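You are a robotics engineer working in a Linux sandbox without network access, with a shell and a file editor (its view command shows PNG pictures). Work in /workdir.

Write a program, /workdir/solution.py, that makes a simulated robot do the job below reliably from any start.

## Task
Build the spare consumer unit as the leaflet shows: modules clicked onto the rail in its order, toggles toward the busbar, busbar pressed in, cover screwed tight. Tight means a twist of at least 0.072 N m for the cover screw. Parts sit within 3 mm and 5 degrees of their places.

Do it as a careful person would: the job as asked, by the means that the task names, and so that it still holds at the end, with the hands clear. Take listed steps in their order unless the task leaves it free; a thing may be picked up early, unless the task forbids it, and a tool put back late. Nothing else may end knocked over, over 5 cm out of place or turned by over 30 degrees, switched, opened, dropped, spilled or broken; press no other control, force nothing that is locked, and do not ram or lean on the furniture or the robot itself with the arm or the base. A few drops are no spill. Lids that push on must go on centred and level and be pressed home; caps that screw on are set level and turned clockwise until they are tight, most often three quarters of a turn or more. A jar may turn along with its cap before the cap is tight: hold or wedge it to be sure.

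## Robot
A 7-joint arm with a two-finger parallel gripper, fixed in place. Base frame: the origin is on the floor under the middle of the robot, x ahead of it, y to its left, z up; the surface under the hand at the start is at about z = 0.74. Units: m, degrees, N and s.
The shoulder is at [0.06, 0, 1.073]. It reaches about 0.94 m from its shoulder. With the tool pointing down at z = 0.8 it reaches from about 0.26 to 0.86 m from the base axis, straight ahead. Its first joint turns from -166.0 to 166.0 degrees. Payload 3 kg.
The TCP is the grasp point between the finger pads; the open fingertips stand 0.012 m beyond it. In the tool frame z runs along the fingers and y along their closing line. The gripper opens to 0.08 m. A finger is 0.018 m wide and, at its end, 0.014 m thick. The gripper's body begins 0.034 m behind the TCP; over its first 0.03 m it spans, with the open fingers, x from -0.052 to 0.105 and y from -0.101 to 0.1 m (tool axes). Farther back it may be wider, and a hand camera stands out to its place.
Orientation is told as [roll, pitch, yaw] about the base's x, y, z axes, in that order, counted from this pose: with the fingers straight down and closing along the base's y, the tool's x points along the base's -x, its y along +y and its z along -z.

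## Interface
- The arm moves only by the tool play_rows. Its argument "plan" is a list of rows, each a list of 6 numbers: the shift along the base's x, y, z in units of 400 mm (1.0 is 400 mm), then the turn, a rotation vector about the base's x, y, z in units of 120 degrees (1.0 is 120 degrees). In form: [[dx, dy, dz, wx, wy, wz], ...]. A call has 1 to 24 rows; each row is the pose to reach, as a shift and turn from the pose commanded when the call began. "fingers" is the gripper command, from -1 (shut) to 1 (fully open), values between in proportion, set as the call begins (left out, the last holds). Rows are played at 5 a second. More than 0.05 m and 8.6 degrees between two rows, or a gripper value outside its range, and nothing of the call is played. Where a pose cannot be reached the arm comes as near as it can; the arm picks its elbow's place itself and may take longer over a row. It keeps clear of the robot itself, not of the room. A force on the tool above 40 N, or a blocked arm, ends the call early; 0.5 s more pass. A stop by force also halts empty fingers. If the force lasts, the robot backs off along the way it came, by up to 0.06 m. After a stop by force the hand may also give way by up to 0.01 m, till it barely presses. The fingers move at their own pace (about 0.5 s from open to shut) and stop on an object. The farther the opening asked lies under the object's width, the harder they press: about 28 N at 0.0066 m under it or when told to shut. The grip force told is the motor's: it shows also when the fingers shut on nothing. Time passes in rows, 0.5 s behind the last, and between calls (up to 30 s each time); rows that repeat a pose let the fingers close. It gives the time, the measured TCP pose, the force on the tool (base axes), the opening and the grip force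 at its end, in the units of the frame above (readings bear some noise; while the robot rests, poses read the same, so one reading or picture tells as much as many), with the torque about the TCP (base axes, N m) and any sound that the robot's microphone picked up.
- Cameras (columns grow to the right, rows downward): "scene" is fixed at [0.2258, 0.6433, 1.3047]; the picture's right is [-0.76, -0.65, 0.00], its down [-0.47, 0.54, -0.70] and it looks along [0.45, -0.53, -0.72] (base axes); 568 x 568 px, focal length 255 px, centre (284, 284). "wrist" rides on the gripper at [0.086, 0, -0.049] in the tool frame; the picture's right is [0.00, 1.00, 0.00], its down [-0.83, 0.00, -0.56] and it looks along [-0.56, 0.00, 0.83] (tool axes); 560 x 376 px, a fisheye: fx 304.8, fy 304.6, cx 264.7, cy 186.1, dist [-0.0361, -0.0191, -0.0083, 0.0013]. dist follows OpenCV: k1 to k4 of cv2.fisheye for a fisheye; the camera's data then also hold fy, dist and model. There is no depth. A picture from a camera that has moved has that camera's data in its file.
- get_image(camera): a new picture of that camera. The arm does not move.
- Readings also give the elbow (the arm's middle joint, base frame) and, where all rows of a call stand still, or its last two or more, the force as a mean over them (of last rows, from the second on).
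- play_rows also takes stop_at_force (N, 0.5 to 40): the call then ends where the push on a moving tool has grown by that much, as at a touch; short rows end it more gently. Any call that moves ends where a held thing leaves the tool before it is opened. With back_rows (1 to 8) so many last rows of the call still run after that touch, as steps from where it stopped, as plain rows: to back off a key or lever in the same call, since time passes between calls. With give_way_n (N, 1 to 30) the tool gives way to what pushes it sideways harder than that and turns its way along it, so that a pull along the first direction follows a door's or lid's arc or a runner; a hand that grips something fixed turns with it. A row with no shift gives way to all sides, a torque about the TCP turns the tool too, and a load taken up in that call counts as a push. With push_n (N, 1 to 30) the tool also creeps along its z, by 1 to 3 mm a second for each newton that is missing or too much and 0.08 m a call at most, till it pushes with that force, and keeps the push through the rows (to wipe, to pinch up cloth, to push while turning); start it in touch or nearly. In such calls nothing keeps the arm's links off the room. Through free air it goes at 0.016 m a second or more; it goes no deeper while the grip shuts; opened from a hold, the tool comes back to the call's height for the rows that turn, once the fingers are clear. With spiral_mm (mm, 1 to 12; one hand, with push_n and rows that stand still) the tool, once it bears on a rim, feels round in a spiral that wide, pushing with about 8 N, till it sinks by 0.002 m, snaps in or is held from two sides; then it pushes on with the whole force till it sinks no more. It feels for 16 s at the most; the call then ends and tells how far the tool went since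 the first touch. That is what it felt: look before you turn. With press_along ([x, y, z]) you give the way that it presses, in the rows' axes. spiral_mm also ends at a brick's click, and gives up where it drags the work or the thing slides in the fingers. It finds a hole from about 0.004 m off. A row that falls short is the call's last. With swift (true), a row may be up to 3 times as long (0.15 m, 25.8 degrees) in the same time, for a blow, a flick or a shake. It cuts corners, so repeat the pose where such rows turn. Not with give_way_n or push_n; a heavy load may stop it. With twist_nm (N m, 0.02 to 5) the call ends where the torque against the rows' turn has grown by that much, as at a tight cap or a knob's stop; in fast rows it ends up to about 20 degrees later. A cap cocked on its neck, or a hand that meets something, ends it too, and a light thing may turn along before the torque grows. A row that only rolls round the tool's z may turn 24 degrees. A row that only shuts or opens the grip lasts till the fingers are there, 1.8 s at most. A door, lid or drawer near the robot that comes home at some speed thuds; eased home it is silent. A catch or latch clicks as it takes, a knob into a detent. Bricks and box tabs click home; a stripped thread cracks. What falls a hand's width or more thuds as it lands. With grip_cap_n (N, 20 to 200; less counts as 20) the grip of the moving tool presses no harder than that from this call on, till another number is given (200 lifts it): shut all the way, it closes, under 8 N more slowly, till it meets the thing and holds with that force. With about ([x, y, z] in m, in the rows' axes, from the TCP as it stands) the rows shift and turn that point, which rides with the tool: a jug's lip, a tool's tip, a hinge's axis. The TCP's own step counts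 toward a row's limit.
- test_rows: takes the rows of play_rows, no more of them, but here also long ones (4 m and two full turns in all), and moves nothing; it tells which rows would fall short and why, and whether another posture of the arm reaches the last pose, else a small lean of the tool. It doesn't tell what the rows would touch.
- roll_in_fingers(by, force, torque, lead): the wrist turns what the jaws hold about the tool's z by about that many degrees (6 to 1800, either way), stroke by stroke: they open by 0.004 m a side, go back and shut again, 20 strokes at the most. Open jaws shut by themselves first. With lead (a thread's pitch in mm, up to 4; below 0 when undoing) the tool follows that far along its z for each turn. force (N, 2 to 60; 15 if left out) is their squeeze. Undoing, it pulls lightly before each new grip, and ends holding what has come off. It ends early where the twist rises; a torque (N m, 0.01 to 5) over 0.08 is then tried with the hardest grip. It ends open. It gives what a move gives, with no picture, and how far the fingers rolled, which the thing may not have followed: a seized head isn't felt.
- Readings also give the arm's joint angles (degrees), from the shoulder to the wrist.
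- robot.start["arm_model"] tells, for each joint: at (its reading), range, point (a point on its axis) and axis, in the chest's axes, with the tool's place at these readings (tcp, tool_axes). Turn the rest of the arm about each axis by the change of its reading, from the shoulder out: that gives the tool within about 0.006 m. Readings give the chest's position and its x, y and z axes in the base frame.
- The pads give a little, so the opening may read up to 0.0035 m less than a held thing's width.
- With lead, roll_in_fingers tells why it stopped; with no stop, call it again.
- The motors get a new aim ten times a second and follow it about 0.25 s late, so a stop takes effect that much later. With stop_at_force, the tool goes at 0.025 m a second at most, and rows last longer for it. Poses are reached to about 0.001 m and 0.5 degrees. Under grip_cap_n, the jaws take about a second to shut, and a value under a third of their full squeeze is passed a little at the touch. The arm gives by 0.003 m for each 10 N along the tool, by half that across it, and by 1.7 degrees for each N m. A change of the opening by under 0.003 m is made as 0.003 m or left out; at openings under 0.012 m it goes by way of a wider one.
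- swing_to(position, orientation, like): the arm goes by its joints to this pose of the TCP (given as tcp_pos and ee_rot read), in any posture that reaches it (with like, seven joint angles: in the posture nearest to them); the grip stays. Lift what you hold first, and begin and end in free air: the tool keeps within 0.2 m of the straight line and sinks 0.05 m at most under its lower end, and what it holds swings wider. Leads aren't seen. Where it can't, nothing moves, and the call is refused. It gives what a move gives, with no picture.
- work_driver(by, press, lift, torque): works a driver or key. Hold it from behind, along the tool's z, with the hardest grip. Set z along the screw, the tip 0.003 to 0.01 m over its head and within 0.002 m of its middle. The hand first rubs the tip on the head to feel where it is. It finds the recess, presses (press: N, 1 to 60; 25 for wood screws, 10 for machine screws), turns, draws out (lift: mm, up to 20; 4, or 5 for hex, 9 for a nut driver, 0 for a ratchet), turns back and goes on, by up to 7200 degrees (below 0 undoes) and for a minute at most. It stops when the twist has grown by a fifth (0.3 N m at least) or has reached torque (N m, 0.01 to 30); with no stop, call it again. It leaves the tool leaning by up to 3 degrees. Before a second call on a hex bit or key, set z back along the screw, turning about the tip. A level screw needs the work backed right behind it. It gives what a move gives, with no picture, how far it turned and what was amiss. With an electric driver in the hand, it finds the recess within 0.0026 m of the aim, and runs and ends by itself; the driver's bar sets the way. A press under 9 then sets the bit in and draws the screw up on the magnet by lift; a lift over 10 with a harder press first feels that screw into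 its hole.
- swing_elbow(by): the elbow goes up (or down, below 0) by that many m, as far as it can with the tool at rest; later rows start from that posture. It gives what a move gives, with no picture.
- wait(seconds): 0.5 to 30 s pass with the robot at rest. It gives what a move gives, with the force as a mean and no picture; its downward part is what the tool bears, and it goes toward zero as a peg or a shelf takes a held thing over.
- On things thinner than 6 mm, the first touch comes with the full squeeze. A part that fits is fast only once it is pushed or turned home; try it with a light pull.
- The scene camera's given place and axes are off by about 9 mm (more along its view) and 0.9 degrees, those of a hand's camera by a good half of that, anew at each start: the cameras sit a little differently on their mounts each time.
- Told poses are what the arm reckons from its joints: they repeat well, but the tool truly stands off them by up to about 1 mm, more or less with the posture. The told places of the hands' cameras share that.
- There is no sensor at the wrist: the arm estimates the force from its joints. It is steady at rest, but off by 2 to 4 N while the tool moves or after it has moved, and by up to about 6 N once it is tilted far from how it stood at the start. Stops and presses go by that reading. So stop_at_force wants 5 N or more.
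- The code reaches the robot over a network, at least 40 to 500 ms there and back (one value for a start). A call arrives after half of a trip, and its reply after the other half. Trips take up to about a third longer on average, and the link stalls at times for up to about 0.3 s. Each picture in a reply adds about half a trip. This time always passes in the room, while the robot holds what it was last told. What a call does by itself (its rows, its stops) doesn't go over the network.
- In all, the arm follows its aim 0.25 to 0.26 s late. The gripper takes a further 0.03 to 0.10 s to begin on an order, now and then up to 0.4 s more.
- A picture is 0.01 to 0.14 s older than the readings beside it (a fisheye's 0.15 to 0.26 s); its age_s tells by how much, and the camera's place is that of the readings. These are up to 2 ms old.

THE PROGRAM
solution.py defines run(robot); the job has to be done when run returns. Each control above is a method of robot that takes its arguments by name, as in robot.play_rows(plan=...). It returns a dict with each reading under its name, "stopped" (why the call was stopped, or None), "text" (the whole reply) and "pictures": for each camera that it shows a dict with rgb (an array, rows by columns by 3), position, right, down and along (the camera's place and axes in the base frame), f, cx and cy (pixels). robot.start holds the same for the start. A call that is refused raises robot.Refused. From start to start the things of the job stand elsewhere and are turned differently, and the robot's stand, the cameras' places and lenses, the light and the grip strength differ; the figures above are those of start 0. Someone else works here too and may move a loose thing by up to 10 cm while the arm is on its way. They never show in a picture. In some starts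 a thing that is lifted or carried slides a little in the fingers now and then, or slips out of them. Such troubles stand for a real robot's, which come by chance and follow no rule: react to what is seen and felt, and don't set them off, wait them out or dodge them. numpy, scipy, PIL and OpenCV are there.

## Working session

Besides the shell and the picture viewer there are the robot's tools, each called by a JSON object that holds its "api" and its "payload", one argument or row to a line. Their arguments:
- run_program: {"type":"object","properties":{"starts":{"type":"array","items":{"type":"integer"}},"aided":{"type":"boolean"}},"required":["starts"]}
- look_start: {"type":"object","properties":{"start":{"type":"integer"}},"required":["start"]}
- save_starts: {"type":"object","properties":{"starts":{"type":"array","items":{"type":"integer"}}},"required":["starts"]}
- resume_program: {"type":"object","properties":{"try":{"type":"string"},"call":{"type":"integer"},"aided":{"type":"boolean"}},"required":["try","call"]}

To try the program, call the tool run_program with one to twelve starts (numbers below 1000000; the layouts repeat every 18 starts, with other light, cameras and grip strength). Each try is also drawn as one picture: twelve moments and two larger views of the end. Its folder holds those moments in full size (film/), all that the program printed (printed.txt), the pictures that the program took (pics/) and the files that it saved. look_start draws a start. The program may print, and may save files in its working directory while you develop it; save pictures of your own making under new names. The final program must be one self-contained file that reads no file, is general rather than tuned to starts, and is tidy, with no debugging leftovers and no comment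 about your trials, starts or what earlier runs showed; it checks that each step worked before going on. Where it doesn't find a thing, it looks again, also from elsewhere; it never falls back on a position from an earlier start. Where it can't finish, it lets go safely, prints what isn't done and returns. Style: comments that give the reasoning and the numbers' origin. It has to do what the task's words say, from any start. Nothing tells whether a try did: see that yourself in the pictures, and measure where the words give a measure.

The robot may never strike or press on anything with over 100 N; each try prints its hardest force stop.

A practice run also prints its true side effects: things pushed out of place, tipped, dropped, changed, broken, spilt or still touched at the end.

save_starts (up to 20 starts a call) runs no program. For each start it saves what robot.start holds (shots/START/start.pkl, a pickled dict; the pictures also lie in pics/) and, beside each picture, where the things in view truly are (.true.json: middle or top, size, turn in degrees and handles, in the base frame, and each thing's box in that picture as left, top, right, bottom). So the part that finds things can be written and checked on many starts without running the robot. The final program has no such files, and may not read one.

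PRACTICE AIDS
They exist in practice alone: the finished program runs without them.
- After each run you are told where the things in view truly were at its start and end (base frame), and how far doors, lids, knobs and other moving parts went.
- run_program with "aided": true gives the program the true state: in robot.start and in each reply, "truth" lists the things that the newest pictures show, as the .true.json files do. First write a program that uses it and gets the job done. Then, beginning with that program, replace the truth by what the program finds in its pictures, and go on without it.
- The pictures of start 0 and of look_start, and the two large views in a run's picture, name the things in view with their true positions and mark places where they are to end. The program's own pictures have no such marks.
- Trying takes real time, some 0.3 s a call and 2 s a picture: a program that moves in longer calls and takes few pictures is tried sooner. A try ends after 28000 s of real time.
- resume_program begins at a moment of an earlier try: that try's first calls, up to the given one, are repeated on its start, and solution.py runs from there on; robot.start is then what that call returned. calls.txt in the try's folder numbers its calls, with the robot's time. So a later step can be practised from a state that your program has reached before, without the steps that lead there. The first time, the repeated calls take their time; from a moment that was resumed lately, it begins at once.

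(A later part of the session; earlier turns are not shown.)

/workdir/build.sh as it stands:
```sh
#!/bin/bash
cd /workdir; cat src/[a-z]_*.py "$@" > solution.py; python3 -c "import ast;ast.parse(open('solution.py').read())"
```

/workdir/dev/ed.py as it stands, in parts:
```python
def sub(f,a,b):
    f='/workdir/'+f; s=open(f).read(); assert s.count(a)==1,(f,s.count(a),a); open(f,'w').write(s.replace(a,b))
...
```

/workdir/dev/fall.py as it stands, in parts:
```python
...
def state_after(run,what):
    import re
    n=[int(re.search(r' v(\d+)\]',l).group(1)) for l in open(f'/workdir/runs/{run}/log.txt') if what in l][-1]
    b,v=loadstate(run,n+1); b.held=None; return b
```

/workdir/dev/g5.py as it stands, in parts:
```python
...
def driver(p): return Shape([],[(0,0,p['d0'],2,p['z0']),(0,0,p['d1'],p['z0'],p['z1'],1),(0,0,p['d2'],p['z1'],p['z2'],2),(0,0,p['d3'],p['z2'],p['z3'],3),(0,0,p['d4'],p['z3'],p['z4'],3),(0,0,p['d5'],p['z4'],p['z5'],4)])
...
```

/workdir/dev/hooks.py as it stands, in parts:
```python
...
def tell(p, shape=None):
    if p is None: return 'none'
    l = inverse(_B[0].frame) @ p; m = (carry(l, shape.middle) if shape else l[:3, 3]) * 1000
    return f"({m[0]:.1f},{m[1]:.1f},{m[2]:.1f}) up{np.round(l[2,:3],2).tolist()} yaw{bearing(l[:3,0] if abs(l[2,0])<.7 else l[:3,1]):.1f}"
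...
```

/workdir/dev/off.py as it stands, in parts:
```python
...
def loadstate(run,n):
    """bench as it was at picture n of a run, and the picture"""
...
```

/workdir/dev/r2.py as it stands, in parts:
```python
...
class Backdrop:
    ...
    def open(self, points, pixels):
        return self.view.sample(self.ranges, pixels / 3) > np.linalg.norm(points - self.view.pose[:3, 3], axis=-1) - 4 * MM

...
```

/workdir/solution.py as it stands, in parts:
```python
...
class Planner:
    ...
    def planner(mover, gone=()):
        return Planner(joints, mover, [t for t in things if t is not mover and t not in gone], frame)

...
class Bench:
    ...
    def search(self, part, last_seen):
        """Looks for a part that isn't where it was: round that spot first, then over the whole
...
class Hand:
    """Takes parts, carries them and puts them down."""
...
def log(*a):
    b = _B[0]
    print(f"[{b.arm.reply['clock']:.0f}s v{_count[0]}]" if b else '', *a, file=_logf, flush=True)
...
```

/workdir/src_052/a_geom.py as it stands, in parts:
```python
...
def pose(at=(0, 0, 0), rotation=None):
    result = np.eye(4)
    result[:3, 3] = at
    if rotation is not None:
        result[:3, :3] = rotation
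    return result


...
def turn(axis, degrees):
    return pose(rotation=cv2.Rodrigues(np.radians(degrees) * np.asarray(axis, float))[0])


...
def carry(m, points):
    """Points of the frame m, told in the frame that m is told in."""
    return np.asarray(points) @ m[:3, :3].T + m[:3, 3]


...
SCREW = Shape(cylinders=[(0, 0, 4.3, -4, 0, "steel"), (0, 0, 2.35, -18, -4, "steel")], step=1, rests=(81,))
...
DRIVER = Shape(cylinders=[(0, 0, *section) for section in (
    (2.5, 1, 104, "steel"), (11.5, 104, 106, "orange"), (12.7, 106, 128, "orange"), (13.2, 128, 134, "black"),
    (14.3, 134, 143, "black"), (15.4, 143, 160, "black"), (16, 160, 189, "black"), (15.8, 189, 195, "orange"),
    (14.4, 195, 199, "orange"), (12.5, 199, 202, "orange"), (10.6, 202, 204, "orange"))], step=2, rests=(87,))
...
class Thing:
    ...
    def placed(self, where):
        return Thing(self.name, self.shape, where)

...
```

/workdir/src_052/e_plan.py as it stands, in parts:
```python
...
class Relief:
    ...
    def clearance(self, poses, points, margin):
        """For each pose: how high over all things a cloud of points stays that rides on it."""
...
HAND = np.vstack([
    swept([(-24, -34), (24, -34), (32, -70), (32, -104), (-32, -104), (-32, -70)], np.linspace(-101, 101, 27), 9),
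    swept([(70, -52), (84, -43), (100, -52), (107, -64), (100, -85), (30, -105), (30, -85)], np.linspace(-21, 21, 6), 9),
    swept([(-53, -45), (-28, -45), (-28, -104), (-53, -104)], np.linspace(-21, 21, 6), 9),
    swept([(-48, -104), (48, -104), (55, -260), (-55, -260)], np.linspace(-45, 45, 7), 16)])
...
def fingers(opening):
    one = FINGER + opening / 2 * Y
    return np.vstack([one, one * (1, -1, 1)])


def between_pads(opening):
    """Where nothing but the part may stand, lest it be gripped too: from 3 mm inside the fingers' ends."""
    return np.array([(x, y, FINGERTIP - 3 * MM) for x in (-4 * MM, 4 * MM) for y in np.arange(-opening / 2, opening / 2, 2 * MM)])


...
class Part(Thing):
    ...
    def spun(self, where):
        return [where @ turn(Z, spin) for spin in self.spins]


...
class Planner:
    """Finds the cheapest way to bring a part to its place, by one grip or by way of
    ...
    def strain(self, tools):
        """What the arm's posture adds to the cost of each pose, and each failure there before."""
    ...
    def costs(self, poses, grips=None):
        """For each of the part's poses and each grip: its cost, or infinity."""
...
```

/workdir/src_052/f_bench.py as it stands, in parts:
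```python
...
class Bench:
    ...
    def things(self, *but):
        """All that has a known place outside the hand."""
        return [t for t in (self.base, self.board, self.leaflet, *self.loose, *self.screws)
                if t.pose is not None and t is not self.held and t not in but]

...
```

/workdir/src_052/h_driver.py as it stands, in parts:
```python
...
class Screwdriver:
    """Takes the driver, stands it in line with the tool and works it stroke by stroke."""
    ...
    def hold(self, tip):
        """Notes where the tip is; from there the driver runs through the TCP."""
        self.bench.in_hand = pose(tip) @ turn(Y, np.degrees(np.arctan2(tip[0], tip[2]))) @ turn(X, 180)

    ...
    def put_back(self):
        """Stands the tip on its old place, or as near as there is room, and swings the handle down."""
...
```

```bash
cd /workdir && cat src/h_driver.py
```

```text
# ---------------------------------------------------------------------------- the screwdriver

LEAD = 0.8 * MM    # of the M5 thread
STROKE = 270       # degrees: the most of the cross's quarter turns that the last joint has room for
RECESS = 2.8 * MM  # how far the tip sinks into a screw's head


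def find_tip(view, guess):
    """The driver's tip in the tool's frame, at the guess's length: where a dark rod with a
    round end stands out from the white cover. Gives (merit, tip); a true one has over 0.2."""
    angles = np.radians(np.r_[np.arange(-90, 91, 15), [-90, 90] * 4])
    outward = np.stack([np.cos(angles), np.sin(angles), 0 * angles], 1) * MM
    back = np.r_[[4.5] * 13, np.repeat((8, 12, 16, 20), 2)][:, None] * MM * Z
    tips = guess + grid(0.012, 0.0003)
    inside, outside = (np.log(view.sample(view.rgb, view.project(carry(view.tool, tips[:, None] - back + r * outward)))
                              .mean(-1) + 4) for r in (1.8, 3.8))
    merit = (outside - inside).mean(1)
    return merit.max(), tips[merit.argmax()]


class Screwdriver:
    """Takes the driver, stands it in line with the tool and works it stroke by stroke."""

    def __init__(self, hand):
        self.hand, self.bench, self.arm = hand, hand.bench, hand.arm
        self.part, self.in_use = self.bench.driver, False

    @property
    def tip(self):
        """In the tool's frame."""
        return self.bench.in_hand[:3, 3]

    @property
    def level(self):
        return self.bench.base.pose[2, 3] + PLATE

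    def hold(self, tip):
        """Notes where the tip is; from there the driver runs through the TCP."""
        self.bench.in_hand = pose(tip) @ turn(Y, np.degrees(np.arctan2(tip[0], tip[2]))) @ turn(X, 180)

    def pivot(self, tip, axis):
        """Swings the driver about a point for its tip until it lies along an axis. The tool
        keeps its orientation, so the round handle turns between the pads, which takes 2 N."""
        arm, start, length = self.arm, self.hand.held_pose[:3, 2], np.linalg.norm(self.tip)
        stopped = arm.play([pose(tip + length * unit(start + (axis - start) * part), arm.aim[:3, :3])
                            for part in (*np.linspace(0, 1, 21), 1, 1)])
        arm.aim = arm.pose
        self.hold(carry(inverse(arm.pose), tip))
        self.hand.check_hold()
        if stopped:
            raise Trouble("the driver doesn't swing between the fingers")

    def take(self):
        """The driver lies flat and can't be taken from behind. So it is taken aslant, and its
        shank is then pushed upright against the end of the screws' block."""
        hand, bench, arm = self.hand, self.bench, self.arm
        hand.fetch(self.part)
        self.in_use, tool = True, hand.tool_for(bench.frame @ self.part.place)
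        bench.travel(shift(z=0.04) @ tool)
        if hand.feel(tool, step=0.005):
            raise Trouble("the driver met something on its way to the block")
        arm.move(tool)
        self.pivot(bench.at(*CORNER), Z)
        arm.move(pose(0.01 * bench.frame[:3, 1] + 0.025 * Z) @ arm.aim, step=0.02)
        # The block is nearer to the bench's edge than the driver is long, and upright it would topple
        # if it slipped. So it stays low until it is at the unit's end, well inside the edge.
        with contextlib.suppress(NoWay):
            bench.travel(pose(carry(bench.base.pose, (-0.02, -0.175, 0.03)) - hand.held_pose[:3, 3]) @ arm.aim)

    def put_back(self):
        """Stands the tip on its old place, or as near as there is room, and swings the handle down."""
        hand, bench, part, grip = self.hand, self.bench, self.part, self.hand.move.grip
        planner, home = Planner(self.arm.joints, part, bench.things(), bench.frame), part.placed(part.home)
        places = [nudged(home.pose, np.r_[x, y, 0, 0, 0, angle], home.middle)
                  for x, y in spots(0.03, 0.03, 0.01) for angle in (0, -0.2, 0.2)] + planner.free_places()
        places = [spun for place in places for spun in part.spun(place)]
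        away = [np.linalg.norm(carry(place, DRIVER.skin) - carry(home.pose, DRIVER.skin), axis=1).mean() for place in places]
        costs = planner.costs(places, [grip])[:, 0] + 200 * np.array(away)
        place = places[np.where(planner.relief.clearance(places, DRIVER.skin, 2) > -3 * MM, costs, np.inf).argmin()]
        tool = pose(place[:3, 3], (place @ grip.tool)[:3, :3]) @ pose(-self.tip)
        bench.travel(shift(z=0.025) @ tool)
        hand.feel(shift(z=-0.025) @ tool, step=0.003)
        tip = hand.held_pose[:3, 3]
        self.pivot(tip, unit(carry(place, np.linalg.norm(self.tip) * Z) + 0.004 * Z - tip))
        hand.feel(shift(z=-0.008) @ self.arm.aim, step=0.002)
        self.in_use = False
        hand.let_go()
        part.pose = place

    def is_home(self):
        """The task allows 5 cm and 30 degrees; this allows 4 cm and 25."""
        part, home = self.part, self.part.placed(self.part.home)
        return part.pose is not None and self.bench.held is not part \
            and np.linalg.norm(part.middle - home.middle) < 0.04 and part.pose[:3, 2] @ home.pose[:3, 2] > 0.91

    def tool(self, screw, height, x=0.0, y=0.0):
        """The tool's pose at the start of a stroke, with the tip at a height over the cover
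        and off the screw by x and y. The last joint is then half a stroke from its middle."""
        tip = carry(self.bench.base.pose, (x, screw.place[1, 3] + y, 0)) * (1, 1, 0) + (self.level + height) * Z
        roll = self.arm.joints.limits[6].mean() - STROKE / 2
        return tool_pose(tip, bearing(tip - self.arm.joints.points[0]) - roll) @ pose(-self.tip)

    def height(self):
        """How high over the cover the tip is."""
        return self.hand.held_pose[2, 3] - self.level

    def gauge(self, screw):
        """Measures on the bare cover beside a screw where the tip is: its length by touch and
        the rest in a picture, which also shows where the unit stands."""
        hand, bench, arm = self.hand, self.bench, self.arm
        spot = (-0.042, -0.008 * np.sign(screw.place[1, 3]))
        bench.travel(self.tool(screw, 0.025, *spot))
        if not hand.feel(self.tool(screw, -0.012, *spot), step=0.002):
            raise Trouble("the driver's tip doesn't meet the cover")
        self.hold(self.tip + self.height() * Z)
        arm.move(self.tool(screw, 0.008, *spot))
        view = bench.snap()
        merit, tip = find_tip(view, self.tip * Z)
        if merit < 0.15 or tip[2] > 0.184:  # 8 mm more, and the pads leave the handle
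            raise Trouble("the driver has slid in the fingers")
        self.hold(tip)
        bench.align(view)
        hand.rise(0.012)

    def land(self, screw, x=0.0, y=0.0):
        """Sets the tip down on the screw; tells whether it is in the recess. Until their
        crosses line up it stands 1.3 mm higher than the recess's floor."""
        arm, floor = self.arm, screw.pose[2, 3] - RECESS - self.level
        over = self.tool(screw, floor + RECESS + 0.005, x, y)
        arm.move(pose((*over[:2, 3], max(over[2, 3], arm.aim[2, 3])), over[:3, :3]), over, step=0.02)
        miss = carry(over, self.tip) - carry(arm.pose, self.tip)
        touched = self.hand.feel(pose(miss - (RECESS + 0.009) * Z) @ arm.pose, step=0.002)
        return touched and abs(self.height() - floor) < 2.1 * MM

    def roll(self, angles, **options):
        """Presses on with about 6 N and turns clockwise about the tip, following the thread."""
        arm = self.arm
        start = pose((*arm.aim[:2, 3], arm.pose[2, 3] - 0.0025), arm.aim[:3, :3])
        stopped = arm.play([start @ pose(self.tip) @ turn(Z, angle) @ pose(angle / 360 * LEAD * Z - self.tip)
                            for angle in angles], **options)
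        self.hand.check_hold()
        return stopped

    def withdraw(self, height):
        """A tip that still bears on the recess's flanks sticks in it and would lift the unit,
        so it first turns back, by less than the play between them."""
        arm = self.arm
        arm.play([arm.aim @ pose(self.tip) @ turn(Z, -10) @ pose(-self.tip)])
        arm.aim = arm.pose
        arm.move(shift(z=height) @ arm.aim, step=0.003)

    def snug(self):
        """A stroke in steps, with the twist read at rest; tells whether it has risen. The task asks
        for 0.072 N m and single readings scatter by as much, so two in a row must be far above that."""
        twists = [self.arm.reply["ft_torque"][2]] * 2
        for _ in range(STROKE // 8):
            self.roll([8])
            twists.append(self.arm.reply["ft_torque"][2])
            grown = np.array(twists[-2:]) - np.median(twists[:-2])
            if grown.min() > 0.18 and grown.mean() > 0.27 or grown[-1] > 0.6:
                return True
        return False

    def tighten(self, screw):
        """Nine strokes bring the head down on the cover, where the tip is 1 mm over it."""
        hand, arm = self.hand, self.arm
        self.gauge(screw)
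        slowly = False
        for _ in range(16):
            if not self.land(screw):  # the driver may have slid in the fingers
                hand.rise(0.015)
                self.gauge(screw)
                if not any(self.land(screw, *spot * MM) for spot in spots(2.5, 2.5, 1.7)):
                    raise Trouble("the driver doesn't find the screw's recess")
            self.roll([0, 0])
            if slowly or screw.pose[2, 3] - self.level < RECESS + 2 * MM:
                slowly, screw.tight = False, self.snug() and self.height() < 2.5 * MM
            else:
                slowly = bool(self.roll(np.linspace(0, STROKE, 24), twist_nm=0.4))
            screw.pose = shift(z=self.level + self.height() + RECESS - screw.pose[2, 3]) @ screw.pose
            self.withdraw(0.008)
            if screw.tight:
                return hand.rise(0.02)
            back = arm.reply["joint angles"][6] - arm.joints.limits[6].mean() + STROKE / 2
            arm.play([arm.aim @ turn(Z, -angle) for angle in np.linspace(0, back, 16)[1:]])
        raise Trouble("the screw doesn't get tight")
```

```bash
cd /workdir && W=210 ./lg 052_start113 1975 2070 | head -30; echo ...; W=210 ./lg 052_start113 3050 3125 | head -24
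```

```text
[1976s v168]   feel True (1.3,112.4,81.1) yaw30.0 F [-0.6  1.7  0.7]
[1976s v168]   land False expected 3.5 is 9.09 []
[1986s v168]   feel True (-40.9,105.1,76.9) yaw32.0 F [-1.4 -0.9  2.1]
[1988s v169]   tip 0.33 [ -0.3  -1.5 185.8]
[1988s v169] gauge TROUBLE the driver has slid in the fingers
[1988s v169] tighten TROUBLE the driver has slid in the fingers
[2007s v169]   feel True (-191.2,-388.0,3.7) up[0.5, -0.0, 0.87] yaw-119.6 F [-2.4  0.3  4. ]
[2013s v169] DONE driver pivot 0.031 (-97.4,-227.4,24.3) y60 p30
[2017s v169]   feel True (-193.1,-389.4,3.2) up[0.99, -0.0, 0.11] yaw-29.9 F [0.3 2.8 1.3]
[2021s v169] DONE driver put_back 0.0439 (-99.3,-229.0,74.6) y60 p30
[2024s v169] freed
[2028s v170]   screw 1 0.91 (0.1,112.4,83.3) yaw0.0
[2034s v171]   screw 2 0.89 (1.1,113.3,70.7) yaw0.0
[2046s v171]   feel True (1.5,113.6,90.3) y90 p-0 F [-1.7  0.8  2.5]
[2046s v171]   touch -2.5
[2048s v171] DONE set_screw screw catches 10
[2068s v174] move screwdriver (-140.1,-302.8,11.8) up[-0.0, 1.0, 0.05] yaw148.7 (-102.2,-240.5,16.5) y59 p30 -> (-169.8,-69.7,61.8) up[-0.0, 0.84, 0.54] yaw180.0 (-169.8,-8.9,102.3) y90 p0 w32 cost 0.4 FINAL
...
[3053s v222] DONE driver pivot 0.0315 (-169.7,-167.8,180.8) y90 p-0
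[3058s v222] DONE driver take 0.0315 (-17.4,-172.3,204.3) y90 p0
[3068s v222]   feel True (-191.7,-388.8,-0.1) up[0.51, -0.0, 0.86] yaw-119.9 F [-0.9 -1.8  0.9]
[3074s v222] DONE driver pivot 0.0317 (-103.8,-237.9,20.5) y60 p31
[3078s v222]   feel True (-191.5,-389.5,-3.4) up[0.99, 0.0, 0.13] yaw-29.9 F [0.3 0.9 1.3]
[3081s v222] DONE driver put_back 0.0446 (-104.5,-238.7,68.4) y60 p30
[3118s v228] move screwdriver (-137.2,-301.0,11.8) up[-0.0, 1.0, 0.05] yaw148.9 (-99.5,-238.6,16.5) y59 p30 -> (-169.8,-69.7,61.8) up[-0.0, 0.84, 0.54] yaw180.0 (-169.8,-8.9,102.3) y90 p0 w32 cost 2.4 FINAL
```

```bash
cd /workdir && export OMP_NUM_THREADS=1 && ./build.sh && cat > dev/st7.py <<'EOF'
from fall import *
run='052_start113'
b0,_=loadstate(run,154); home=b0.driver.placed(b0.driver.pose); print('home',tell(home,b0.frame))
b,v=loadstate(run,169); part=b.driver; b.held=part
print([ (t.name,tell(t,b.frame)) for t in b.things() if t.shape in (SCREW,) or t is b.cover])
grips=[g for g in part.grips if g.mounts]
pl=Planner(b.arm.joints,part,b.things(),b.frame)
places=part.spun(home.pose)
print(len(places),part.spins)
for g in grips:
    c=pl.costs(places,[g])[:,0]; print('room',g.room,c.min(),c.argmin(), pl.relief.clearance(places,DRIVER.skin,2).max())
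    tools=np.array(places)@g.tool
    k=np.argsort(np.abs(tools[:,2,1])+(tools[:,2,2]>0))[0]; t=tools[k]
    w=g.width+2*g.room
    print('   ',[round(float(pl.relief.clearance(t,cl,m)[0])*1e3,1) for cl,m in ((fingers(w),1),(between_pads(w),0),(HAND,5),(fingers(w),5),(HAND,15))],pl.strain(t[None]))
EOF
./o st7.py
```

```text
home (-114.9,-294.9,11.8) up[0.0, 1.0, 0.05] yaw180
[('cover', '(1.2,0.3,61.0) up[-0.0, -0.0, 1.0] yaw0'), ('cover screw', '(1.1,113.3,69.3) up[-0.0, 0.0, 1.0] yaw-0'), ('cover screw', '(1.4,-112.7,71.5) up[-0.0, 0.0, 1.0] yaw-0')]
2 (0, 180)
room 0.006 0.36000006919255967 0 -0.0012774752
    [0.7, 6.4, 10.6, 0.7, 10.6] [0.]
room 0.006 8.24000006919256 0 -0.0012774752
    [0.7, 6.4, 10.6, 0.7, 10.6] [7.88]
room 0.003 1.3600000691925596 0 -0.0012774752
    [1.3, 6.4, 10.6, 0.7, 10.6] [0.]
room 0.003 9.24000006919256 0 -0.0012774752
    [1.3, 6.4, 10.6, 0.7, 10.6] [7.88]
```

```bash
cd /workdir && export OMP_NUM_THREADS=1 && PYTHONPATH=dev python3 - <<'EOF'
from ed import *
sub('src/h_driver.py','''        away = [np.linalg.norm(carry(place, DRIVER.skin) - carry(home.pose, DRIVER.skin), axis=1).mean() for place in places]
        costs = planner.costs(places, [grip])[:, 0] + 200 * np.array(away)
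''','''        ends = np.outer((0, DRIVER.high[2]), Z)  # on its axis, as its roll doesn't matter
        away = [np.linalg.norm(carry(place, ends) - carry(home.pose, ends), axis=1).mean() for place in places]
        costs = planner.costs(places, [grip])[:, 0] + 200 * np.array(away) + [30 * (not self.near_home(p)) for p in places]
''')
sub('src/h_driver.py','''    def is_home(self):
        """The task allows 5 cm and 30 degrees; this allows 4 cm and 25."""
        part, home = self.part, self.part.placed(self.part.home)
        return part.pose is not None and self.bench.held is not part \\
            and np.linalg.norm(part.middle - home.middle) < 0.04 and part.pose[:3, 2] @ home.pose[:3, 2] > 0.91
''','''    def near_home(self, where):
        """The task allows 5 cm and 30 degrees; this allows 4 cm and 25."""
        there, home = self.part.placed(where), self.part.placed(self.part.home)
        return np.linalg.norm(there.middle - home.middle) < 0.04 and where[:3, 2] @ home.pose[:3, 2] > 0.91

    def is_home(self):
        return self.part.pose is not None and self.bench.held is not self.part and self.near_home(self.part.pose)
''')
EOF
./build.sh && cat > dev/st8.py <<'EOF'
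from fall import *
import types
class Stop(Exception): pass
for run,n0,n in (('052_start113',154,169),('052_start112',None,None),('052_start114',None,None),('052_start111',None,None)):
    import re
    if n0 is None:
        L=open(f'/workdir/runs/{run}/log.txt').read()
        n0=int(re.search(r'v(\d+)\] move screwdriver',L)[1]); n=int(re.findall(r'v(\d+)\] DONE driver tighten',L)[-1])
    b0,_=loadstate(run,n0); b,v=loadstate(run,n); part=b.driver; b.held=part
    for spin in (0,180):
      for grip in [g for g in part.grips if g.mounts][:2]:
        part.home=b0.driver.pose@turn(Z,spin); part.failures=[p@grip.tool for p in part.spun(part.home)]*2
        h=Hand(b); h.move=types.SimpleNamespace(grip=grip); d=Screwdriver(h); d.hold(np.array([0,0,.175]))
        def travel(goal): raise Stop
        b.travel=travel
        try: d.put_back()
        except Stop:
            place=sys.exc_info()[2].tb_next.tb_frame.f_locals['place']
            print(run,spin,tell(part.placed(place),b.frame),'home',tell(part.placed(part.home),b.frame),d.near_home(place))
EOF
./o st8.py; sed -n 1,32p src/a_geom.py; grep -n -i -E "drag|topple|trial|start [0-9]|earlier run|debug|TODO" solution.py | grep -v -E "\btrial\b *(=|\.|,|\]|\))|\[trial|\(trial" | cut -c1-170; awk 'length>130{print FNR": "length}' solution.py; wc solution.py
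```

```text
052_start113 0 (-114.9,-294.9,11.8) up[0.0, 1.0, 0.05] yaw180 home (-114.9,-294.9,11.8) up[0.0, 1.0, 0.05] yaw180 True
052_start113 0 (-114.9,-294.9,11.8) up[0.0, 1.0, 0.05] yaw180 home (-114.9,-294.9,11.8) up[0.0, 1.0, 0.05] yaw180 True
052_start113 180 (-114.9,-294.9,11.8) up[0.0, 1.0, 0.05] yaw180 home (-114.9,-294.9,11.8) up[-0.0, -1.0, 0.05] yaw-0 True
052_start113 180 (-114.9,-294.9,11.8) up[0.0, 1.0, 0.05] yaw180 home (-114.9,-294.9,11.8) up[-0.0, -1.0, 0.05] yaw-0 True
052_start112 0 (-115.5,-295.4,11.8) up[0.0, 1.0, 0.05] yaw180 home (-115.5,-295.4,11.8) up[0.0, 1.0, 0.05] yaw180 True
052_start112 0 (-115.5,-295.4,11.8) up[0.0, 1.0, 0.05] yaw180 home (-115.5,-295.4,11.8) up[0.0, 1.0, 0.05] yaw180 True
052_start112 180 (-115.5,-295.4,11.8) up[0.0, 1.0, 0.05] yaw180 home (-115.5,-295.4,11.8) up[-0.0, -1.0, 0.05] yaw-0 True
052_start112 180 (-115.5,-295.4,11.8) up[0.0, 1.0, 0.05] yaw180 home (-115.5,-295.4,11.8) up[-0.0, -1.0, 0.05] yaw-0 True
052_start114 0 (-115.1,-295.6,11.8) up[-0.0, 1.0, 0.05] yaw180 home (-115.1,-295.6,11.8) up[-0.0, 1.0, 0.05] yaw180 True
052_start114 0 (-115.1,-295.6,11.8) up[-0.0, 1.0, 0.05] yaw180 home (-115.1,-295.6,11.8) up[-0.0, 1.0, 0.05] yaw180 True
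052_start114 180 (-115.1,-295.6,11.8) up[-0.0, 1.0, 0.05] yaw180 home (-115.1,-295.6,11.8) up[0.0, -1.0, 0.05] yaw-0 True
052_start114 180 (-115.1,-295.6,11.8) up[-0.0, 1.0, 0.05] yaw180 home (-115.1,-295.6,11.8) up[0.0, -1.0, 0.05] yaw-0 True
052_start111 0 (-115.7,-295.0,11.8) up[-0.0, 1.0, 0.05] yaw180 home (-115.7,-295.0,11.8) up[-0.0, 1.0, 0.05] yaw180 True
052_start111 0 (-115.7,-295.0,11.8) up[-0.0, 1.0, 0.05] yaw180 home (-115.7,-295.0,11.8) up[-0.0, 1.0, 0.05] yaw180 True
052_start111 180 (-115.7,-295.0,11.8) up[-0.0, 1.0, 0.05] yaw180 home (-115.7,-295.0,11.8) up[0.0, -1.0, 0.05] yaw-0 True
052_start111 180 (-115.7,-295.0,11.8) up[-0.0, 1.0, 0.05] yaw180 home (-115.7,-295.0,11.8) up[0.0, -1.0, 0.05] yaw-0 True
"""Builds the spare consumer unit: nine modules, the busbar, the cover and its two screws.

The parts are known by their shapes. The hand camera finds each one, the shape's edges are
fitted to the pictures, and every grip is planned against all the shapes found so far.

Lengths are in metres unless a table says mm. Poses are 4x4 matrices in the robot's base
frame. The "board frame" stands on the board under the middle of the unit, with x toward
the terminal strips, y to the left along the rail and z up.
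"""
import collections
import contextlib
import copy
import functools
import itertools

import cv2
import numpy as np
from scipy.optimize import least_squares, minimize
from scipy.spatial.transform import Rotation

MM = 0.001
X, Y, Z = np.eye(3)


class Trouble(Exception):
    """A step went wrong in a way that a fresh look and another go may mend."""


class Lost(Exception):
    """A part is nowhere on the bench."""


2434:        # The block is nearer to the bench's edge than the driver is long, and upright it would topple
2743:        Held by a corner of the fingers, it would be turned aside if it were dragged."""
  2847  19230 151426 solution.py
```

```bash
cd /workdir && python3 - <<'EOF'
import ast,collections,re
src=open('solution.py').read(); tree=ast.parse(src)
words=collections.Counter(re.findall(r'[A-Za-z_]\w*',src))
defs=[n.name for n in ast.walk(tree) if isinstance(n,(ast.FunctionDef,ast.ClassDef))]
imps=[(a.asname or a.name) for n in ast.walk(tree) if isinstance(n,(ast.Import,ast.ImportFrom)) for a in n.names]
glob=[t.id for n in tree.body if isinstance(n,ast.Assign) for tt in n.targets for t in ast.walk(tt) if isinstance(t,ast.Name)]
print('unused:',[w for w in defs+imps+glob if words[w]<2 and w!='run'])
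print('open/print:',[l.strip()[:80] for l in src.split('\n') if re.search(r'\bopen\(|print\(|pickle|truth',l)])
EOF
rm -rf src_053 && cp -r src src_053; md5sum solution.py
```

```text
unused: []
open/print: ['print(f"Gave up: {error}.")', 'print("Not done: " + ", ".join(undone) + "." if undone else "The unit is built a']
2790eb6e687e79640c934fc7f23249d9  solution.py
```

{"api": "run_program", "payload": {
  "starts": [118,119,120,121,122,123]
}}

```text
start 118: the program ran to its end; ended at 1816 s after 1074 calls; force stops 0; side effects: none; picture: runs/053_start118/film.png
truly, at the start (base frame, m): front cover middle [0.608, -0.088, 0.778], turned -90.0 degrees; main switch middle [0.692, 0.45, 0.77], turned -8.0 degrees; safety switch middle [0.613, 0.53, 0.79], turned -90.0 degrees; forty amp breaker middle [0.483, 0.495, 0.79], turned -90.0 degrees; thirty-two amp breaker middle [0.613, 0.39, 0.79], turned -90.0 degrees; sixteen amp breaker middle [0.483, 0.585, 0.79], turned -90.0 degrees; sixteen amp breaker middle [0.483, 0.395, 0.79], turned -90.0 degrees; six amp breaker middle [0.483, 0.445, 0.79], turned -90.0 degrees; six amp breaker middle [0.613, 0.59, 0.79], turned -90.0 degrees; blank module middle [0.483, 0.54, 0.786], turned -90.0 degrees; busbar middle [0.439, 0.307, 0.756], turned -62.0 degrees; cover screw middle [0.42, 0.199, 0.756], turned 148.0 degrees; cross screwdriver middle [0.483, -0.095, 0.767], turned -90.0 degrees
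truly, at the end (base frame, m): front cover middle [0.598, 0.2, 0.814], turned -90.0 degrees; main switch middle [0.598, 0.119, 0.797], turned -90.0 degrees; safety switch middle [0.598, 0.155, 0.797], turned -90.0 degrees; forty amp breaker middle [0.598, 0.182, 0.797], turned -90.0 degrees; thirty-two amp breaker middle [0.598, 0.2, 0.797], turned -90.0 degrees; sixteen amp breaker middle [0.598, 0.236, 0.797], turned -90.0 degrees; sixteen amp breaker middle [0.598, 0.218, 0.797], turned -90.0 degrees; six amp breaker middle [0.599, 0.254, 0.797], turned -90.0 degrees; six amp breaker middle [0.599, 0.272, 0.796], turned -90.0 degrees; blank module middle [0.599, 0.29, 0.792], turned -90.0 degrees; cover screw middle [0.598, 0.087, 0.819], turned 126.0 degrees; cross screwdriver middle [0.486, -0.096, 0.767], turned -91.0 degrees; consumer unit board middle [0.548, 0.2, 0.754], turned -90.0 degrees; consumer unit base middle [0.598, 0.2, 0.787], turned -90.0 degrees; plain yellow tile middle [0.395, -0.08, 0.557], turned 1.0 degrees; plain blue tile middle [0.395, -0.16, 0.557], turned -1.0 degrees
The unit is built and both screws are tight.

start 119: the program ran to its end; ended at 2170 s after 1194 calls; force stops 0; side effects: none; picture: runs/053_start119/film.png
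truly, at the start (base frame, m): front cover middle [0.598, 0.332, 0.778], turned -45.0 degrees; main switch middle [0.262, 0.763, 0.77], turned 51.0 degrees; safety switch middle [0.171, 0.727, 0.77], turned 51.0 degrees; forty amp breaker middle [0.098, 0.656, 0.79], turned -45.0 degrees; thirty-two amp breaker middle [0.264, 0.674, 0.79], turned -45.0 degrees; sixteen amp breaker middle [0.034, 0.72, 0.79], turned -45.0 degrees; sixteen amp breaker middle [0.168, 0.585, 0.79], turned -45.0 degrees; six amp breaker middle [0.133, 0.621, 0.79], turned -45.0 degrees; six amp breaker middle [0.123, 0.815, 0.79], turned -45.0 degrees; blank module middle [0.066, 0.688, 0.786], turned -45.0 degrees; busbar middle [0.314, 0.309, 0.754], turned -14.0 degrees
truly, at the end (base frame, m): front cover middle [0.388, 0.528, 0.814], turned -45.0 degrees; main switch middle [0.445, 0.472, 0.797], turned -46.0 degrees; safety switch middle [0.419, 0.497, 0.797], turned -46.0 degrees; forty amp breaker middle [0.4, 0.516, 0.797], turned -45.0 degrees; thirty-two amp breaker middle [0.388, 0.529, 0.797], turned -45.0 degrees; sixteen amp breaker middle [0.362, 0.554, 0.797], turned -45.0 degrees; sixteen amp breaker middle [0.375, 0.542, 0.797], turned -45.0 degrees; six amp breaker middle [0.337, 0.58, 0.797], turned -45.0 degrees; six amp breaker middle [0.349, 0.567, 0.797], turned -46.0 degrees; blank module middle [0.324, 0.593, 0.793], turned -45.0 degrees; cover screw middle [0.467, 0.449, 0.819], turned -14.0 degrees; cross screwdriver middle [0.518, 0.239, 0.767], turned -46.0 degrees; consumer unit board middle [0.352, 0.494, 0.754], turned -45.0 degrees; consumer unit base middle [0.388, 0.529, 0.787], turned -45.0 degrees; consumer unit leaflet middle [0.578, 0.656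, 0.873], turned -43.0 degrees
truly, parts that move: bench leaf turns from 0 (shut) to 90 (open) degrees: -0 at the start, -0 to -0 on the way, -0 at the end
The unit is built and both screws are tight.

start 120: the program ran to its end; ended at 2217 s after 1497 calls; force stops 0; side effects: none; picture: runs/053_start120/film.png
truly, at the start (base frame, m): front cover middle [0.658, -0.038, 0.778], turned -90.0 degrees; main switch middle [0.663, 0.51, 0.79], turned -90.0 degrees; safety switch middle [0.663, 0.58, 0.79], turned -90.0 degrees; forty amp breaker middle [0.533, 0.545, 0.79], turned -90.0 degrees; thirty-two amp breaker middle [0.663, 0.44, 0.79], turned -90.0 degrees; sixteen amp breaker middle [0.533, 0.635, 0.79], turned -90.0 degrees; sixteen amp breaker middle [0.533, 0.445, 0.79], turned -90.0 degrees; six amp breaker middle [0.533, 0.495, 0.79], turned -90.0 degrees; six amp breaker middle [0.663, 0.64, 0.79], turned -90.0 degrees; blank module middle [0.533, 0.59, 0.786], turned -90.0 degrees; busbar middle [0.46, 0.289, 0.756], turned -111.0 degrees
truly, at the end (base frame, m): front cover middle [0.649, 0.251, 0.814], turned -90.0 degrees; main switch middle [0.649, 0.17, 0.797], turned -90.0 degrees; safety switch middle [0.649, 0.206, 0.797], turned -90.0 degrees; forty amp breaker middle [0.649, 0.233, 0.797], turned -90.0 degrees; thirty-two amp breaker middle [0.649, 0.251, 0.797], turned -90.0 degrees; sixteen amp breaker middle [0.649, 0.287, 0.797], turned -91.0 degrees; sixteen amp breaker middle [0.649, 0.269, 0.797], turned -90.0 degrees; six amp breaker middle [0.649, 0.323, 0.797], turned -90.0 degrees; six amp breaker middle [0.649, 0.305, 0.797], turned -90.0 degrees; blank module middle [0.649, 0.341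, 0.792], turned -90.0 degrees; cover screw middle [0.649, 0.138, 0.819], turned -114.0 degrees; cross screwdriver middle [0.536, -0.044, 0.767], turned -91.0 degrees; consumer unit board middle [0.599, 0.25, 0.754], turned -90.0 degrees; consumer unit base middle [0.649, 0.251, 0.787], turned -90.0 degrees; consumer unit leaflet middle [0.891, 0.177, 0.873], turned -87.0 degrees
The unit is built and both screws are tight.

start 121: the program ran to its end; ended at 3297 s after 1899 calls; force stops 0; side effects: none; picture: runs/053_start121/film.png
truly, at the start (base frame, m): front cover middle [0.634, 0.368, 0.778], turned -45.0 degrees; main switch middle [0.25, 0.759, 0.79], turned -45.0 degrees; safety switch middle [0.2, 0.808, 0.79], turned -45.0 degrees; forty amp breaker middle [0.133, 0.692, 0.79], turned -45.0 degrees; thirty-two amp breaker middle [0.299, 0.709, 0.79], turned -45.0 degrees; sixteen amp breaker middle [0.069, 0.755, 0.79], turned -45.0 degrees; sixteen amp breaker middle [0.204, 0.621, 0.79], turned -45.0 degrees; six amp breaker middle [0.168, 0.656, 0.79], turned -45.0 degrees; six amp breaker middle [0.158, 0.851, 0.79], turned -45.0 degrees; blank module middle [0.101, 0.723, 0.786], turned -45.0 degrees; busbar middle [0.317, 0.458, 0.768], turned -45.0 degrees; cover screw middle [0.481, 0.378, 0.756], turned -65.0 degrees; cross screwdriver middle [0.55, 0.274, 0.767], turned -45.0 degrees
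truly, at the end (base frame, m): front cover middle [0.424, 0.566, 0.814], turned -45.0 degrees; main switch middle [0.481, 0.508, 0.797], turned -46.0 degrees; safety switch middle [0.456, 0.534, 0.797], turned -45.0 degrees; forty amp breaker middle [0.437, 0.553, 0.797], turned -45.0 degrees; thirty-two amp breaker middle [0.424, 0.566, 0.797], turned -45.0 degrees; sixteen amp breaker middle [0.399, 0.591, 0.797], turned -45.0 degrees; sixteen amp breaker middle [0.411, 0.578, 0.797], turned -45.0 degrees; six amp breaker middle [0.373, 0.617, 0.796], turned -45.0 degrees; six amp breaker middle [0.386, 0.604, 0.797], turned -45.0 degrees; blank module middle [0.36, 0.629, 0.793], turned -45.0 degrees; cover screw middle [0.504, 0.486, 0.819], turned -132.0 degrees; cross screwdriver middle [0.552, 0.276, 0.767], turned -46.0 degrees; consumer unit board middle [0.388, 0.53, 0.754], turned -45.0 degrees; consumer unit base middle [0.424, 0.566, 0.787], turned -45.0 degrees; consumer unit leaflet middle [0.628, 0.681, 0.873], turned -42.0 degrees
truly, parts that move: bench leaf turns from 0 (shut) to 90 (open) degrees: -0 at the start, -0 to -0 on the way, -0 at the end
The unit is built and both screws are tight.

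start 122: the program ran to its end; ended at 2012 s after 1256 calls; force stops 0; side effects: none; picture: runs/053_start122/film.png
truly, at the start (base frame, m): front cover middle [0.528, 0.332, 0.778], turned -45.0 degrees; main switch middle [0.164, 0.724, 0.77], turned 8.0 degrees; safety switch middle [0.094, 0.773, 0.79], turned -45.0 degrees; forty amp breaker middle [0.027, 0.656, 0.79], turned -45.0 degrees; thirty-two amp breaker middle [0.193, 0.674, 0.79], turned -45.0 degrees; sixteen amp breaker middle [-0.037, 0.72, 0.79], turned -45.0 degrees; sixteen amp breaker middle [0.098, 0.585, 0.79], turned -45.0 degrees; six amp breaker middle [0.062, 0.621, 0.79], turned -45.0 degrees; six amp breaker middle [0.052, 0.815, 0.79], turned -45.0 degrees; blank module middle [-0.005, 0.688, 0.786], turned -45.0 degrees; busbar middle [0.145, 0.456, 0.756], turned 46.0 degrees; cover screw middle [0.33, 0.327, 0.755], turned -77.0 degrees; cover screw middle [0.372, 0.174, 0.743], turned -79.0 degrees; cross screwdriver middle [0.444, 0.239, 0.767], turned -45.0 degrees; consumer unit board middle [0.281, 0.494, 0.754], turned -45.0 degrees; consumer unit base middle [0.317, 0.529, 0.787], turned -45.0 degrees
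truly, at the end (base frame, m): front cover middle [0.317, 0.528, 0.814], turned -45.0 degrees; main switch middle [0.374, 0.472, 0.797], turned -45.0 degrees; safety switch middle [0.349, 0.497, 0.797], turned -45.0 degrees; forty amp breaker middle [0.329, 0.516, 0.797], turned -45.0 degrees; thirty-two amp breaker middle [0.317, 0.529, 0.797], turned -45.0 degrees; sixteen amp breaker middle [0.291, 0.554, 0.797], turned -45.0 degrees; sixteen amp breaker middle [0.304, 0.542, 0.797], turned -45.0 degrees; six amp breaker middle [0.279, 0.567, 0.797], turned -45.0 degrees; six amp breaker middle [0.266, 0.58, 0.797], turned -45.0 degrees; blank module middle [0.253, 0.593, 0.793], turned -45.0 degrees; cover screw middle [0.397, 0.449, 0.819], turned 169.0 degrees; cross screwdriver middle [0.446, 0.241, 0.767], turned -46.0 degrees; consumer unit board middle [0.282, 0.494, 0.754], turned -45.0 degrees; consumer unit base middle [0.317, 0.529, 0.787], turned -45.0 degrees
truly, parts that move: bench leaf turns from 0 (shut) to 90 (open) degrees: -0 at the start, -0 to -0 on the way, -0 at the end
The unit is built and both screws are tight.

start 123: the program ran to its end; ended at 1898 s after 1156 calls; force stops 1, the hardest at 40 N; side effects: none; picture: runs/053_start123/film.png
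truly, at the start (base frame, m): front cover middle [0.598, 0.332, 0.778], turned -45.0 degrees; main switch middle [0.238, 0.764, 0.77], turned 85.0 degrees; safety switch middle [0.167, 0.716, 0.77], turned 31.0 degrees; forty amp breaker middle [0.098, 0.656, 0.79], turned -45.0 degrees; thirty-two amp breaker middle [0.264, 0.674, 0.79], turned -45.0 degrees; sixteen amp breaker middle [0.034, 0.72, 0.79], turned -45.0 degrees; sixteen amp breaker middle [0.168, 0.585, 0.79], turned -45.0 degrees; six amp breaker middle [0.133, 0.621, 0.79], turned -45.0 degrees; six amp breaker middle [0.123, 0.815, 0.79], turned -45.0 degrees; blank module middle [0.066, 0.688, 0.786], turned -45.0 degrees; busbar middle [0.139, 0.497, 0.756], turned 158.0 degrees; cover screw middle [0.402, 0.325, 0.756], turned 128.0 degrees; cover screw middle [0.468, 0.204, 0.756], turned -156.0 degrees; consumer unit base middle [0.388, 0.529, 0.787], turned -45.0 degrees; consumer unit board middle [0.352, 0.493, 0.754], turned -45.0 degrees; cross screwdriver middle [0.515, 0.239, 0.767], turned -45.0 degrees
truly, at the end (base frame, m): front cover middle [0.387, 0.53, 0.814], turned -45.0 degrees; main switch middle [0.445, 0.472, 0.797], turned -45.0 degrees; safety switch middle [0.419, 0.498, 0.797], turned -45.0 degrees; forty amp breaker middle [0.4, 0.517, 0.797], turned -45.0 degrees; thirty-two amp breaker middle [0.388, 0.53, 0.797], turned -45.0 degrees; sixteen amp breaker middle [0.362, 0.555, 0.797], turned -46.0 degrees; sixteen amp breaker middle [0.375, 0.542, 0.797], turned -45.0 degrees; six amp breaker middle [0.35, 0.568, 0.797], turned -45.0 degrees; six amp breaker middle [0.337, 0.58, 0.796], turned -46.0 degrees; blank module middle [0.324, 0.593, 0.793],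 turned -45.0 degrees; cover screw middle [0.468, 0.45, 0.819], turned -58.0 degrees; cross screwdriver middle [0.519, 0.24, 0.767], turned -46.0 degrees; consumer unit board middle [0.352, 0.494, 0.754], turned -45.0 degrees; consumer unit base middle [0.388, 0.53, 0.787], turned -45.0 degrees
truly, parts that move: bench leaf turns from 0 (shut) to 90 (open) degrees: -0 at the start, -0 to -0 on the way, -0 at the end
The unit is built and both screws are tight.
```

```bash
cd /workdir && ls runs/053_start118 runs/053_start118/film && ls runs/053_start118/pics | tail -8 && for r in 118 119 120 121 122 123; do echo "$r: $(grep -c . runs/053_start$r/calls.txt) $(grep -c -i 'left the tool' runs/053_start$r/calls.txt) $(ls runs/053_start$r/pics | wc -l)"; done; tail -3 runs/053_start123/calls.txt; awk '{$1="";$2="";$3="";print}' runs/053_start121/calls.txt | cut -c1-80 | sort | uniq -c | sort -rn | head
```

```text
runs/053_start118:
calls.txt
film
film.png
pics
printed.txt
solution.py

runs/053_start118/film:
00_0s.png
01_54s.png
02_114s.png
03_193s.png
04_285s.png
05_444s.png
06_607s.png
07_878s.png
08_1025s.png
09_1265s.png
10_1478s.png
11_1816s.png
780_wrist.json
780_wrist.png
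784_wrist.json
784_wrist.png
807_wrist.json
807_wrist.png
968_wrist.json
968_wrist.png
118: 1074 0 234
119: 1194 0 286
120: 1497 0 358
121: 1899 0 550
122: 1256 0 282
123: 1156 0 248
1154 1892.0 s test_rows
1155 1897.0 s play_rows
1156 1897.2 s get_image
   1365    play_rows
    273    get_image
    260    test_rows
      1    swing_elbow
```

View /workdir/runs/053_start121/film.png

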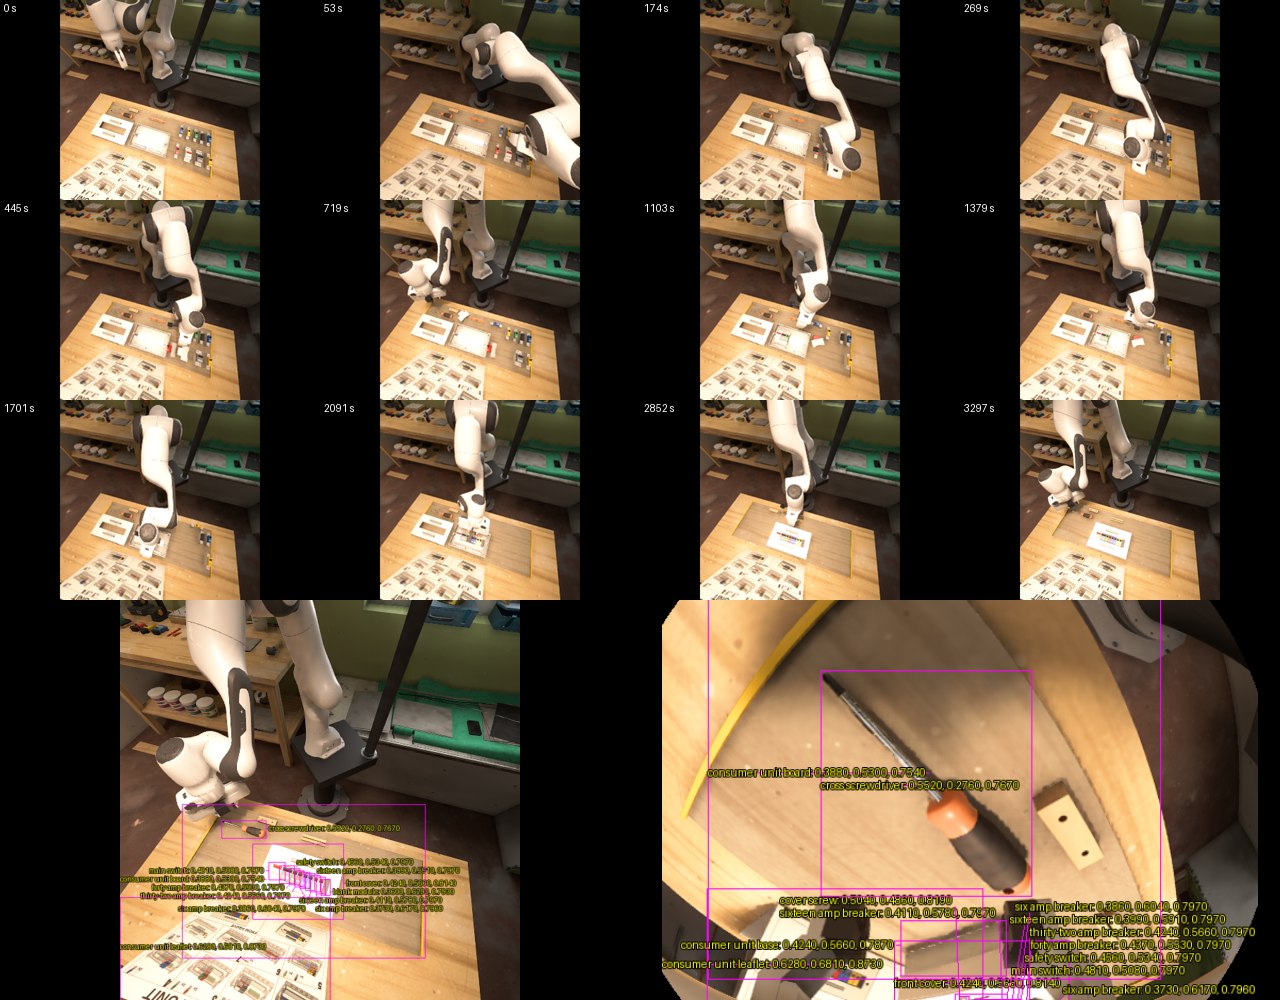

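```bash
cd /workdir && python3 - <<'EOF'
import glob,json,os,re,numpy as np,cv2
tiles=[]
for r in range(118,124):
    d=f'runs/053_start{r}'
    calls=[l.split() for l in open(d+'/calls.txt') if l[0].isdigit()]
    pics=[int(c[0]) for c in calls if c[3]=='get_image']
    # the picture before the last long stretch without pictures: the second screw's gauge
    gaps=[(a,b-a) for a,b in zip(pics,pics[1:]) if b-a>70]
    n=gaps[-1][0]
    f=sorted(glob.glob(f'{d}/pics/*{n}_wrist.png'),key=len)[0]
    im=cv2.imread(f); im=cv2.resize(im,None,fx=1.15,fy=1.15,interpolation=cv2.INTER_CUBIC)
    cv2.putText(im,f'{r} call {n}',(10,25),0,.7,(0,0,255),2); tiles.append(im)
cv2.imwrite('pics/a.png',np.vstack([np.hstack(tiles[i:i+2]) for i in (0,2,4)]))
EOF
```

```text
Traceback (most recent call last):
  File "<stdin>", line 10, in <module>
IndexError: list index out of range
```

View /workdir/pics/a.png

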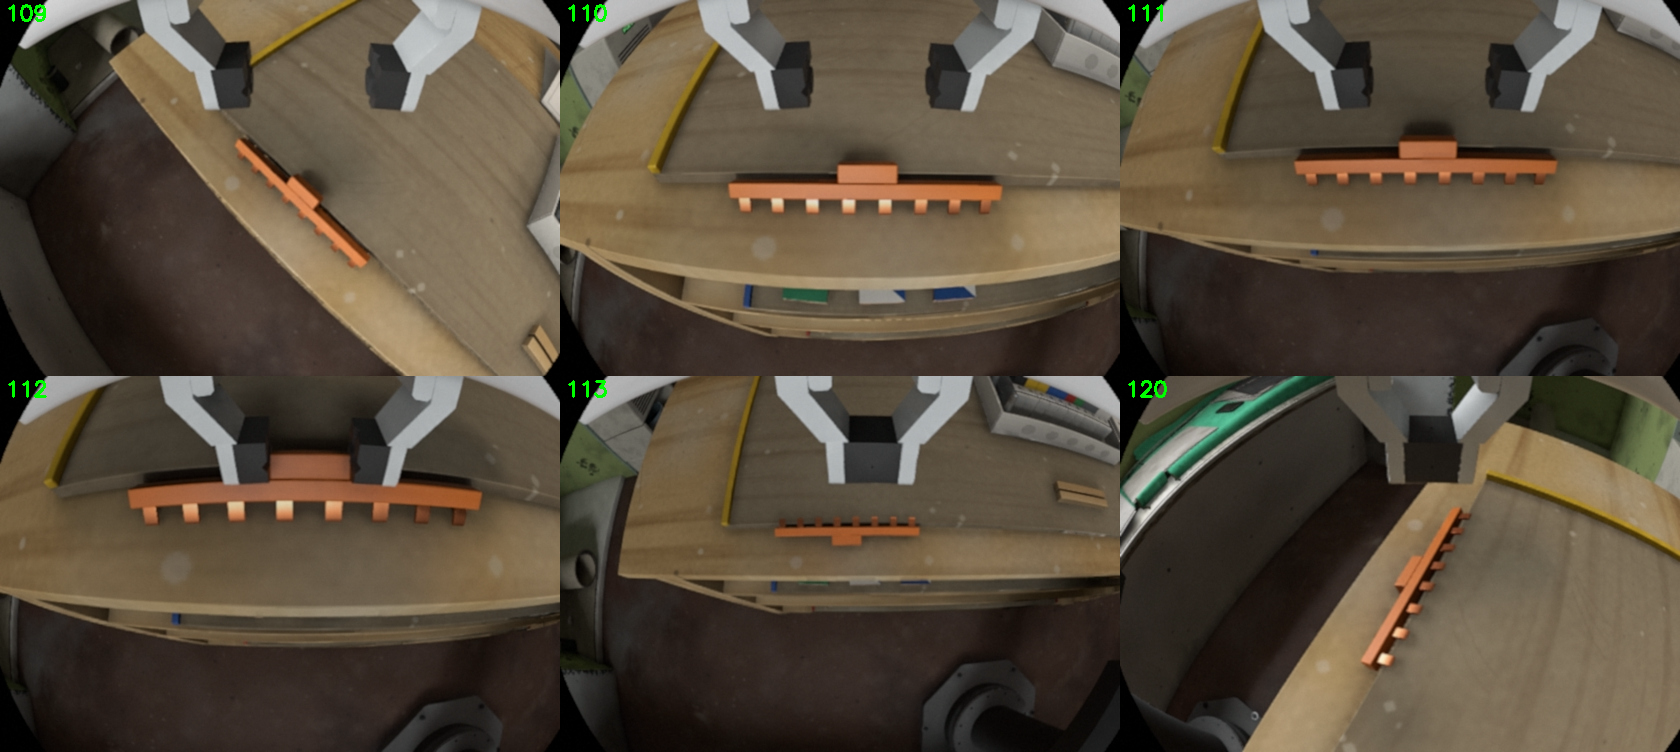

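```bash
cd /workdir && ls runs/053_start118/pics | grep png | sort -n | tail -8 | tr '\n' ' '; grep get_image runs/053_start118/calls.txt | tail -8 | tr '\n' ';'; python3 - <<'EOF'
import glob,json,os,re,numpy as np,cv2
tiles=[]
for r in range(118,124):
    d=f'runs/053_start{r}'
    fs=sorted((int(os.path.basename(f).split('_')[0]),f) for f in glob.glob(d+'/pics/*_wrist.png'))
    gaps=[a for a,b in zip(fs,fs[1:]) if b[0]-a[0]>70]
    n,f=gaps[-1]
    im=cv2.imread(f); im=cv2.resize(im,None,fx=1.3,fy=1.3,interpolation=cv2.INTER_CUBIC)
    cv2.putText(im,f'{r} pic {n}',(10,25),0,.7,(0,0,255),2); tiles.append(im)
cv2.imwrite('pics/screws.png',np.vstack([np.hstack(tiles[i:i+2]) for i in (0,2,4)]))
EOF
```

```text
761_wrist.png 765_wrist.png 769_wrist.png 780_wrist.png 784_wrist.png 807_wrist.png 968_wrist.png 1136_wrist.png 707 1168.4 s get_image;711 1177.2 s get_image;715 1188.2 s get_image;725 1207.4 s get_image;729 1215.2 s get_image;752 1258.5 s get_image;909 1528.2 s get_image;1074 1815.1 s get_image;
```

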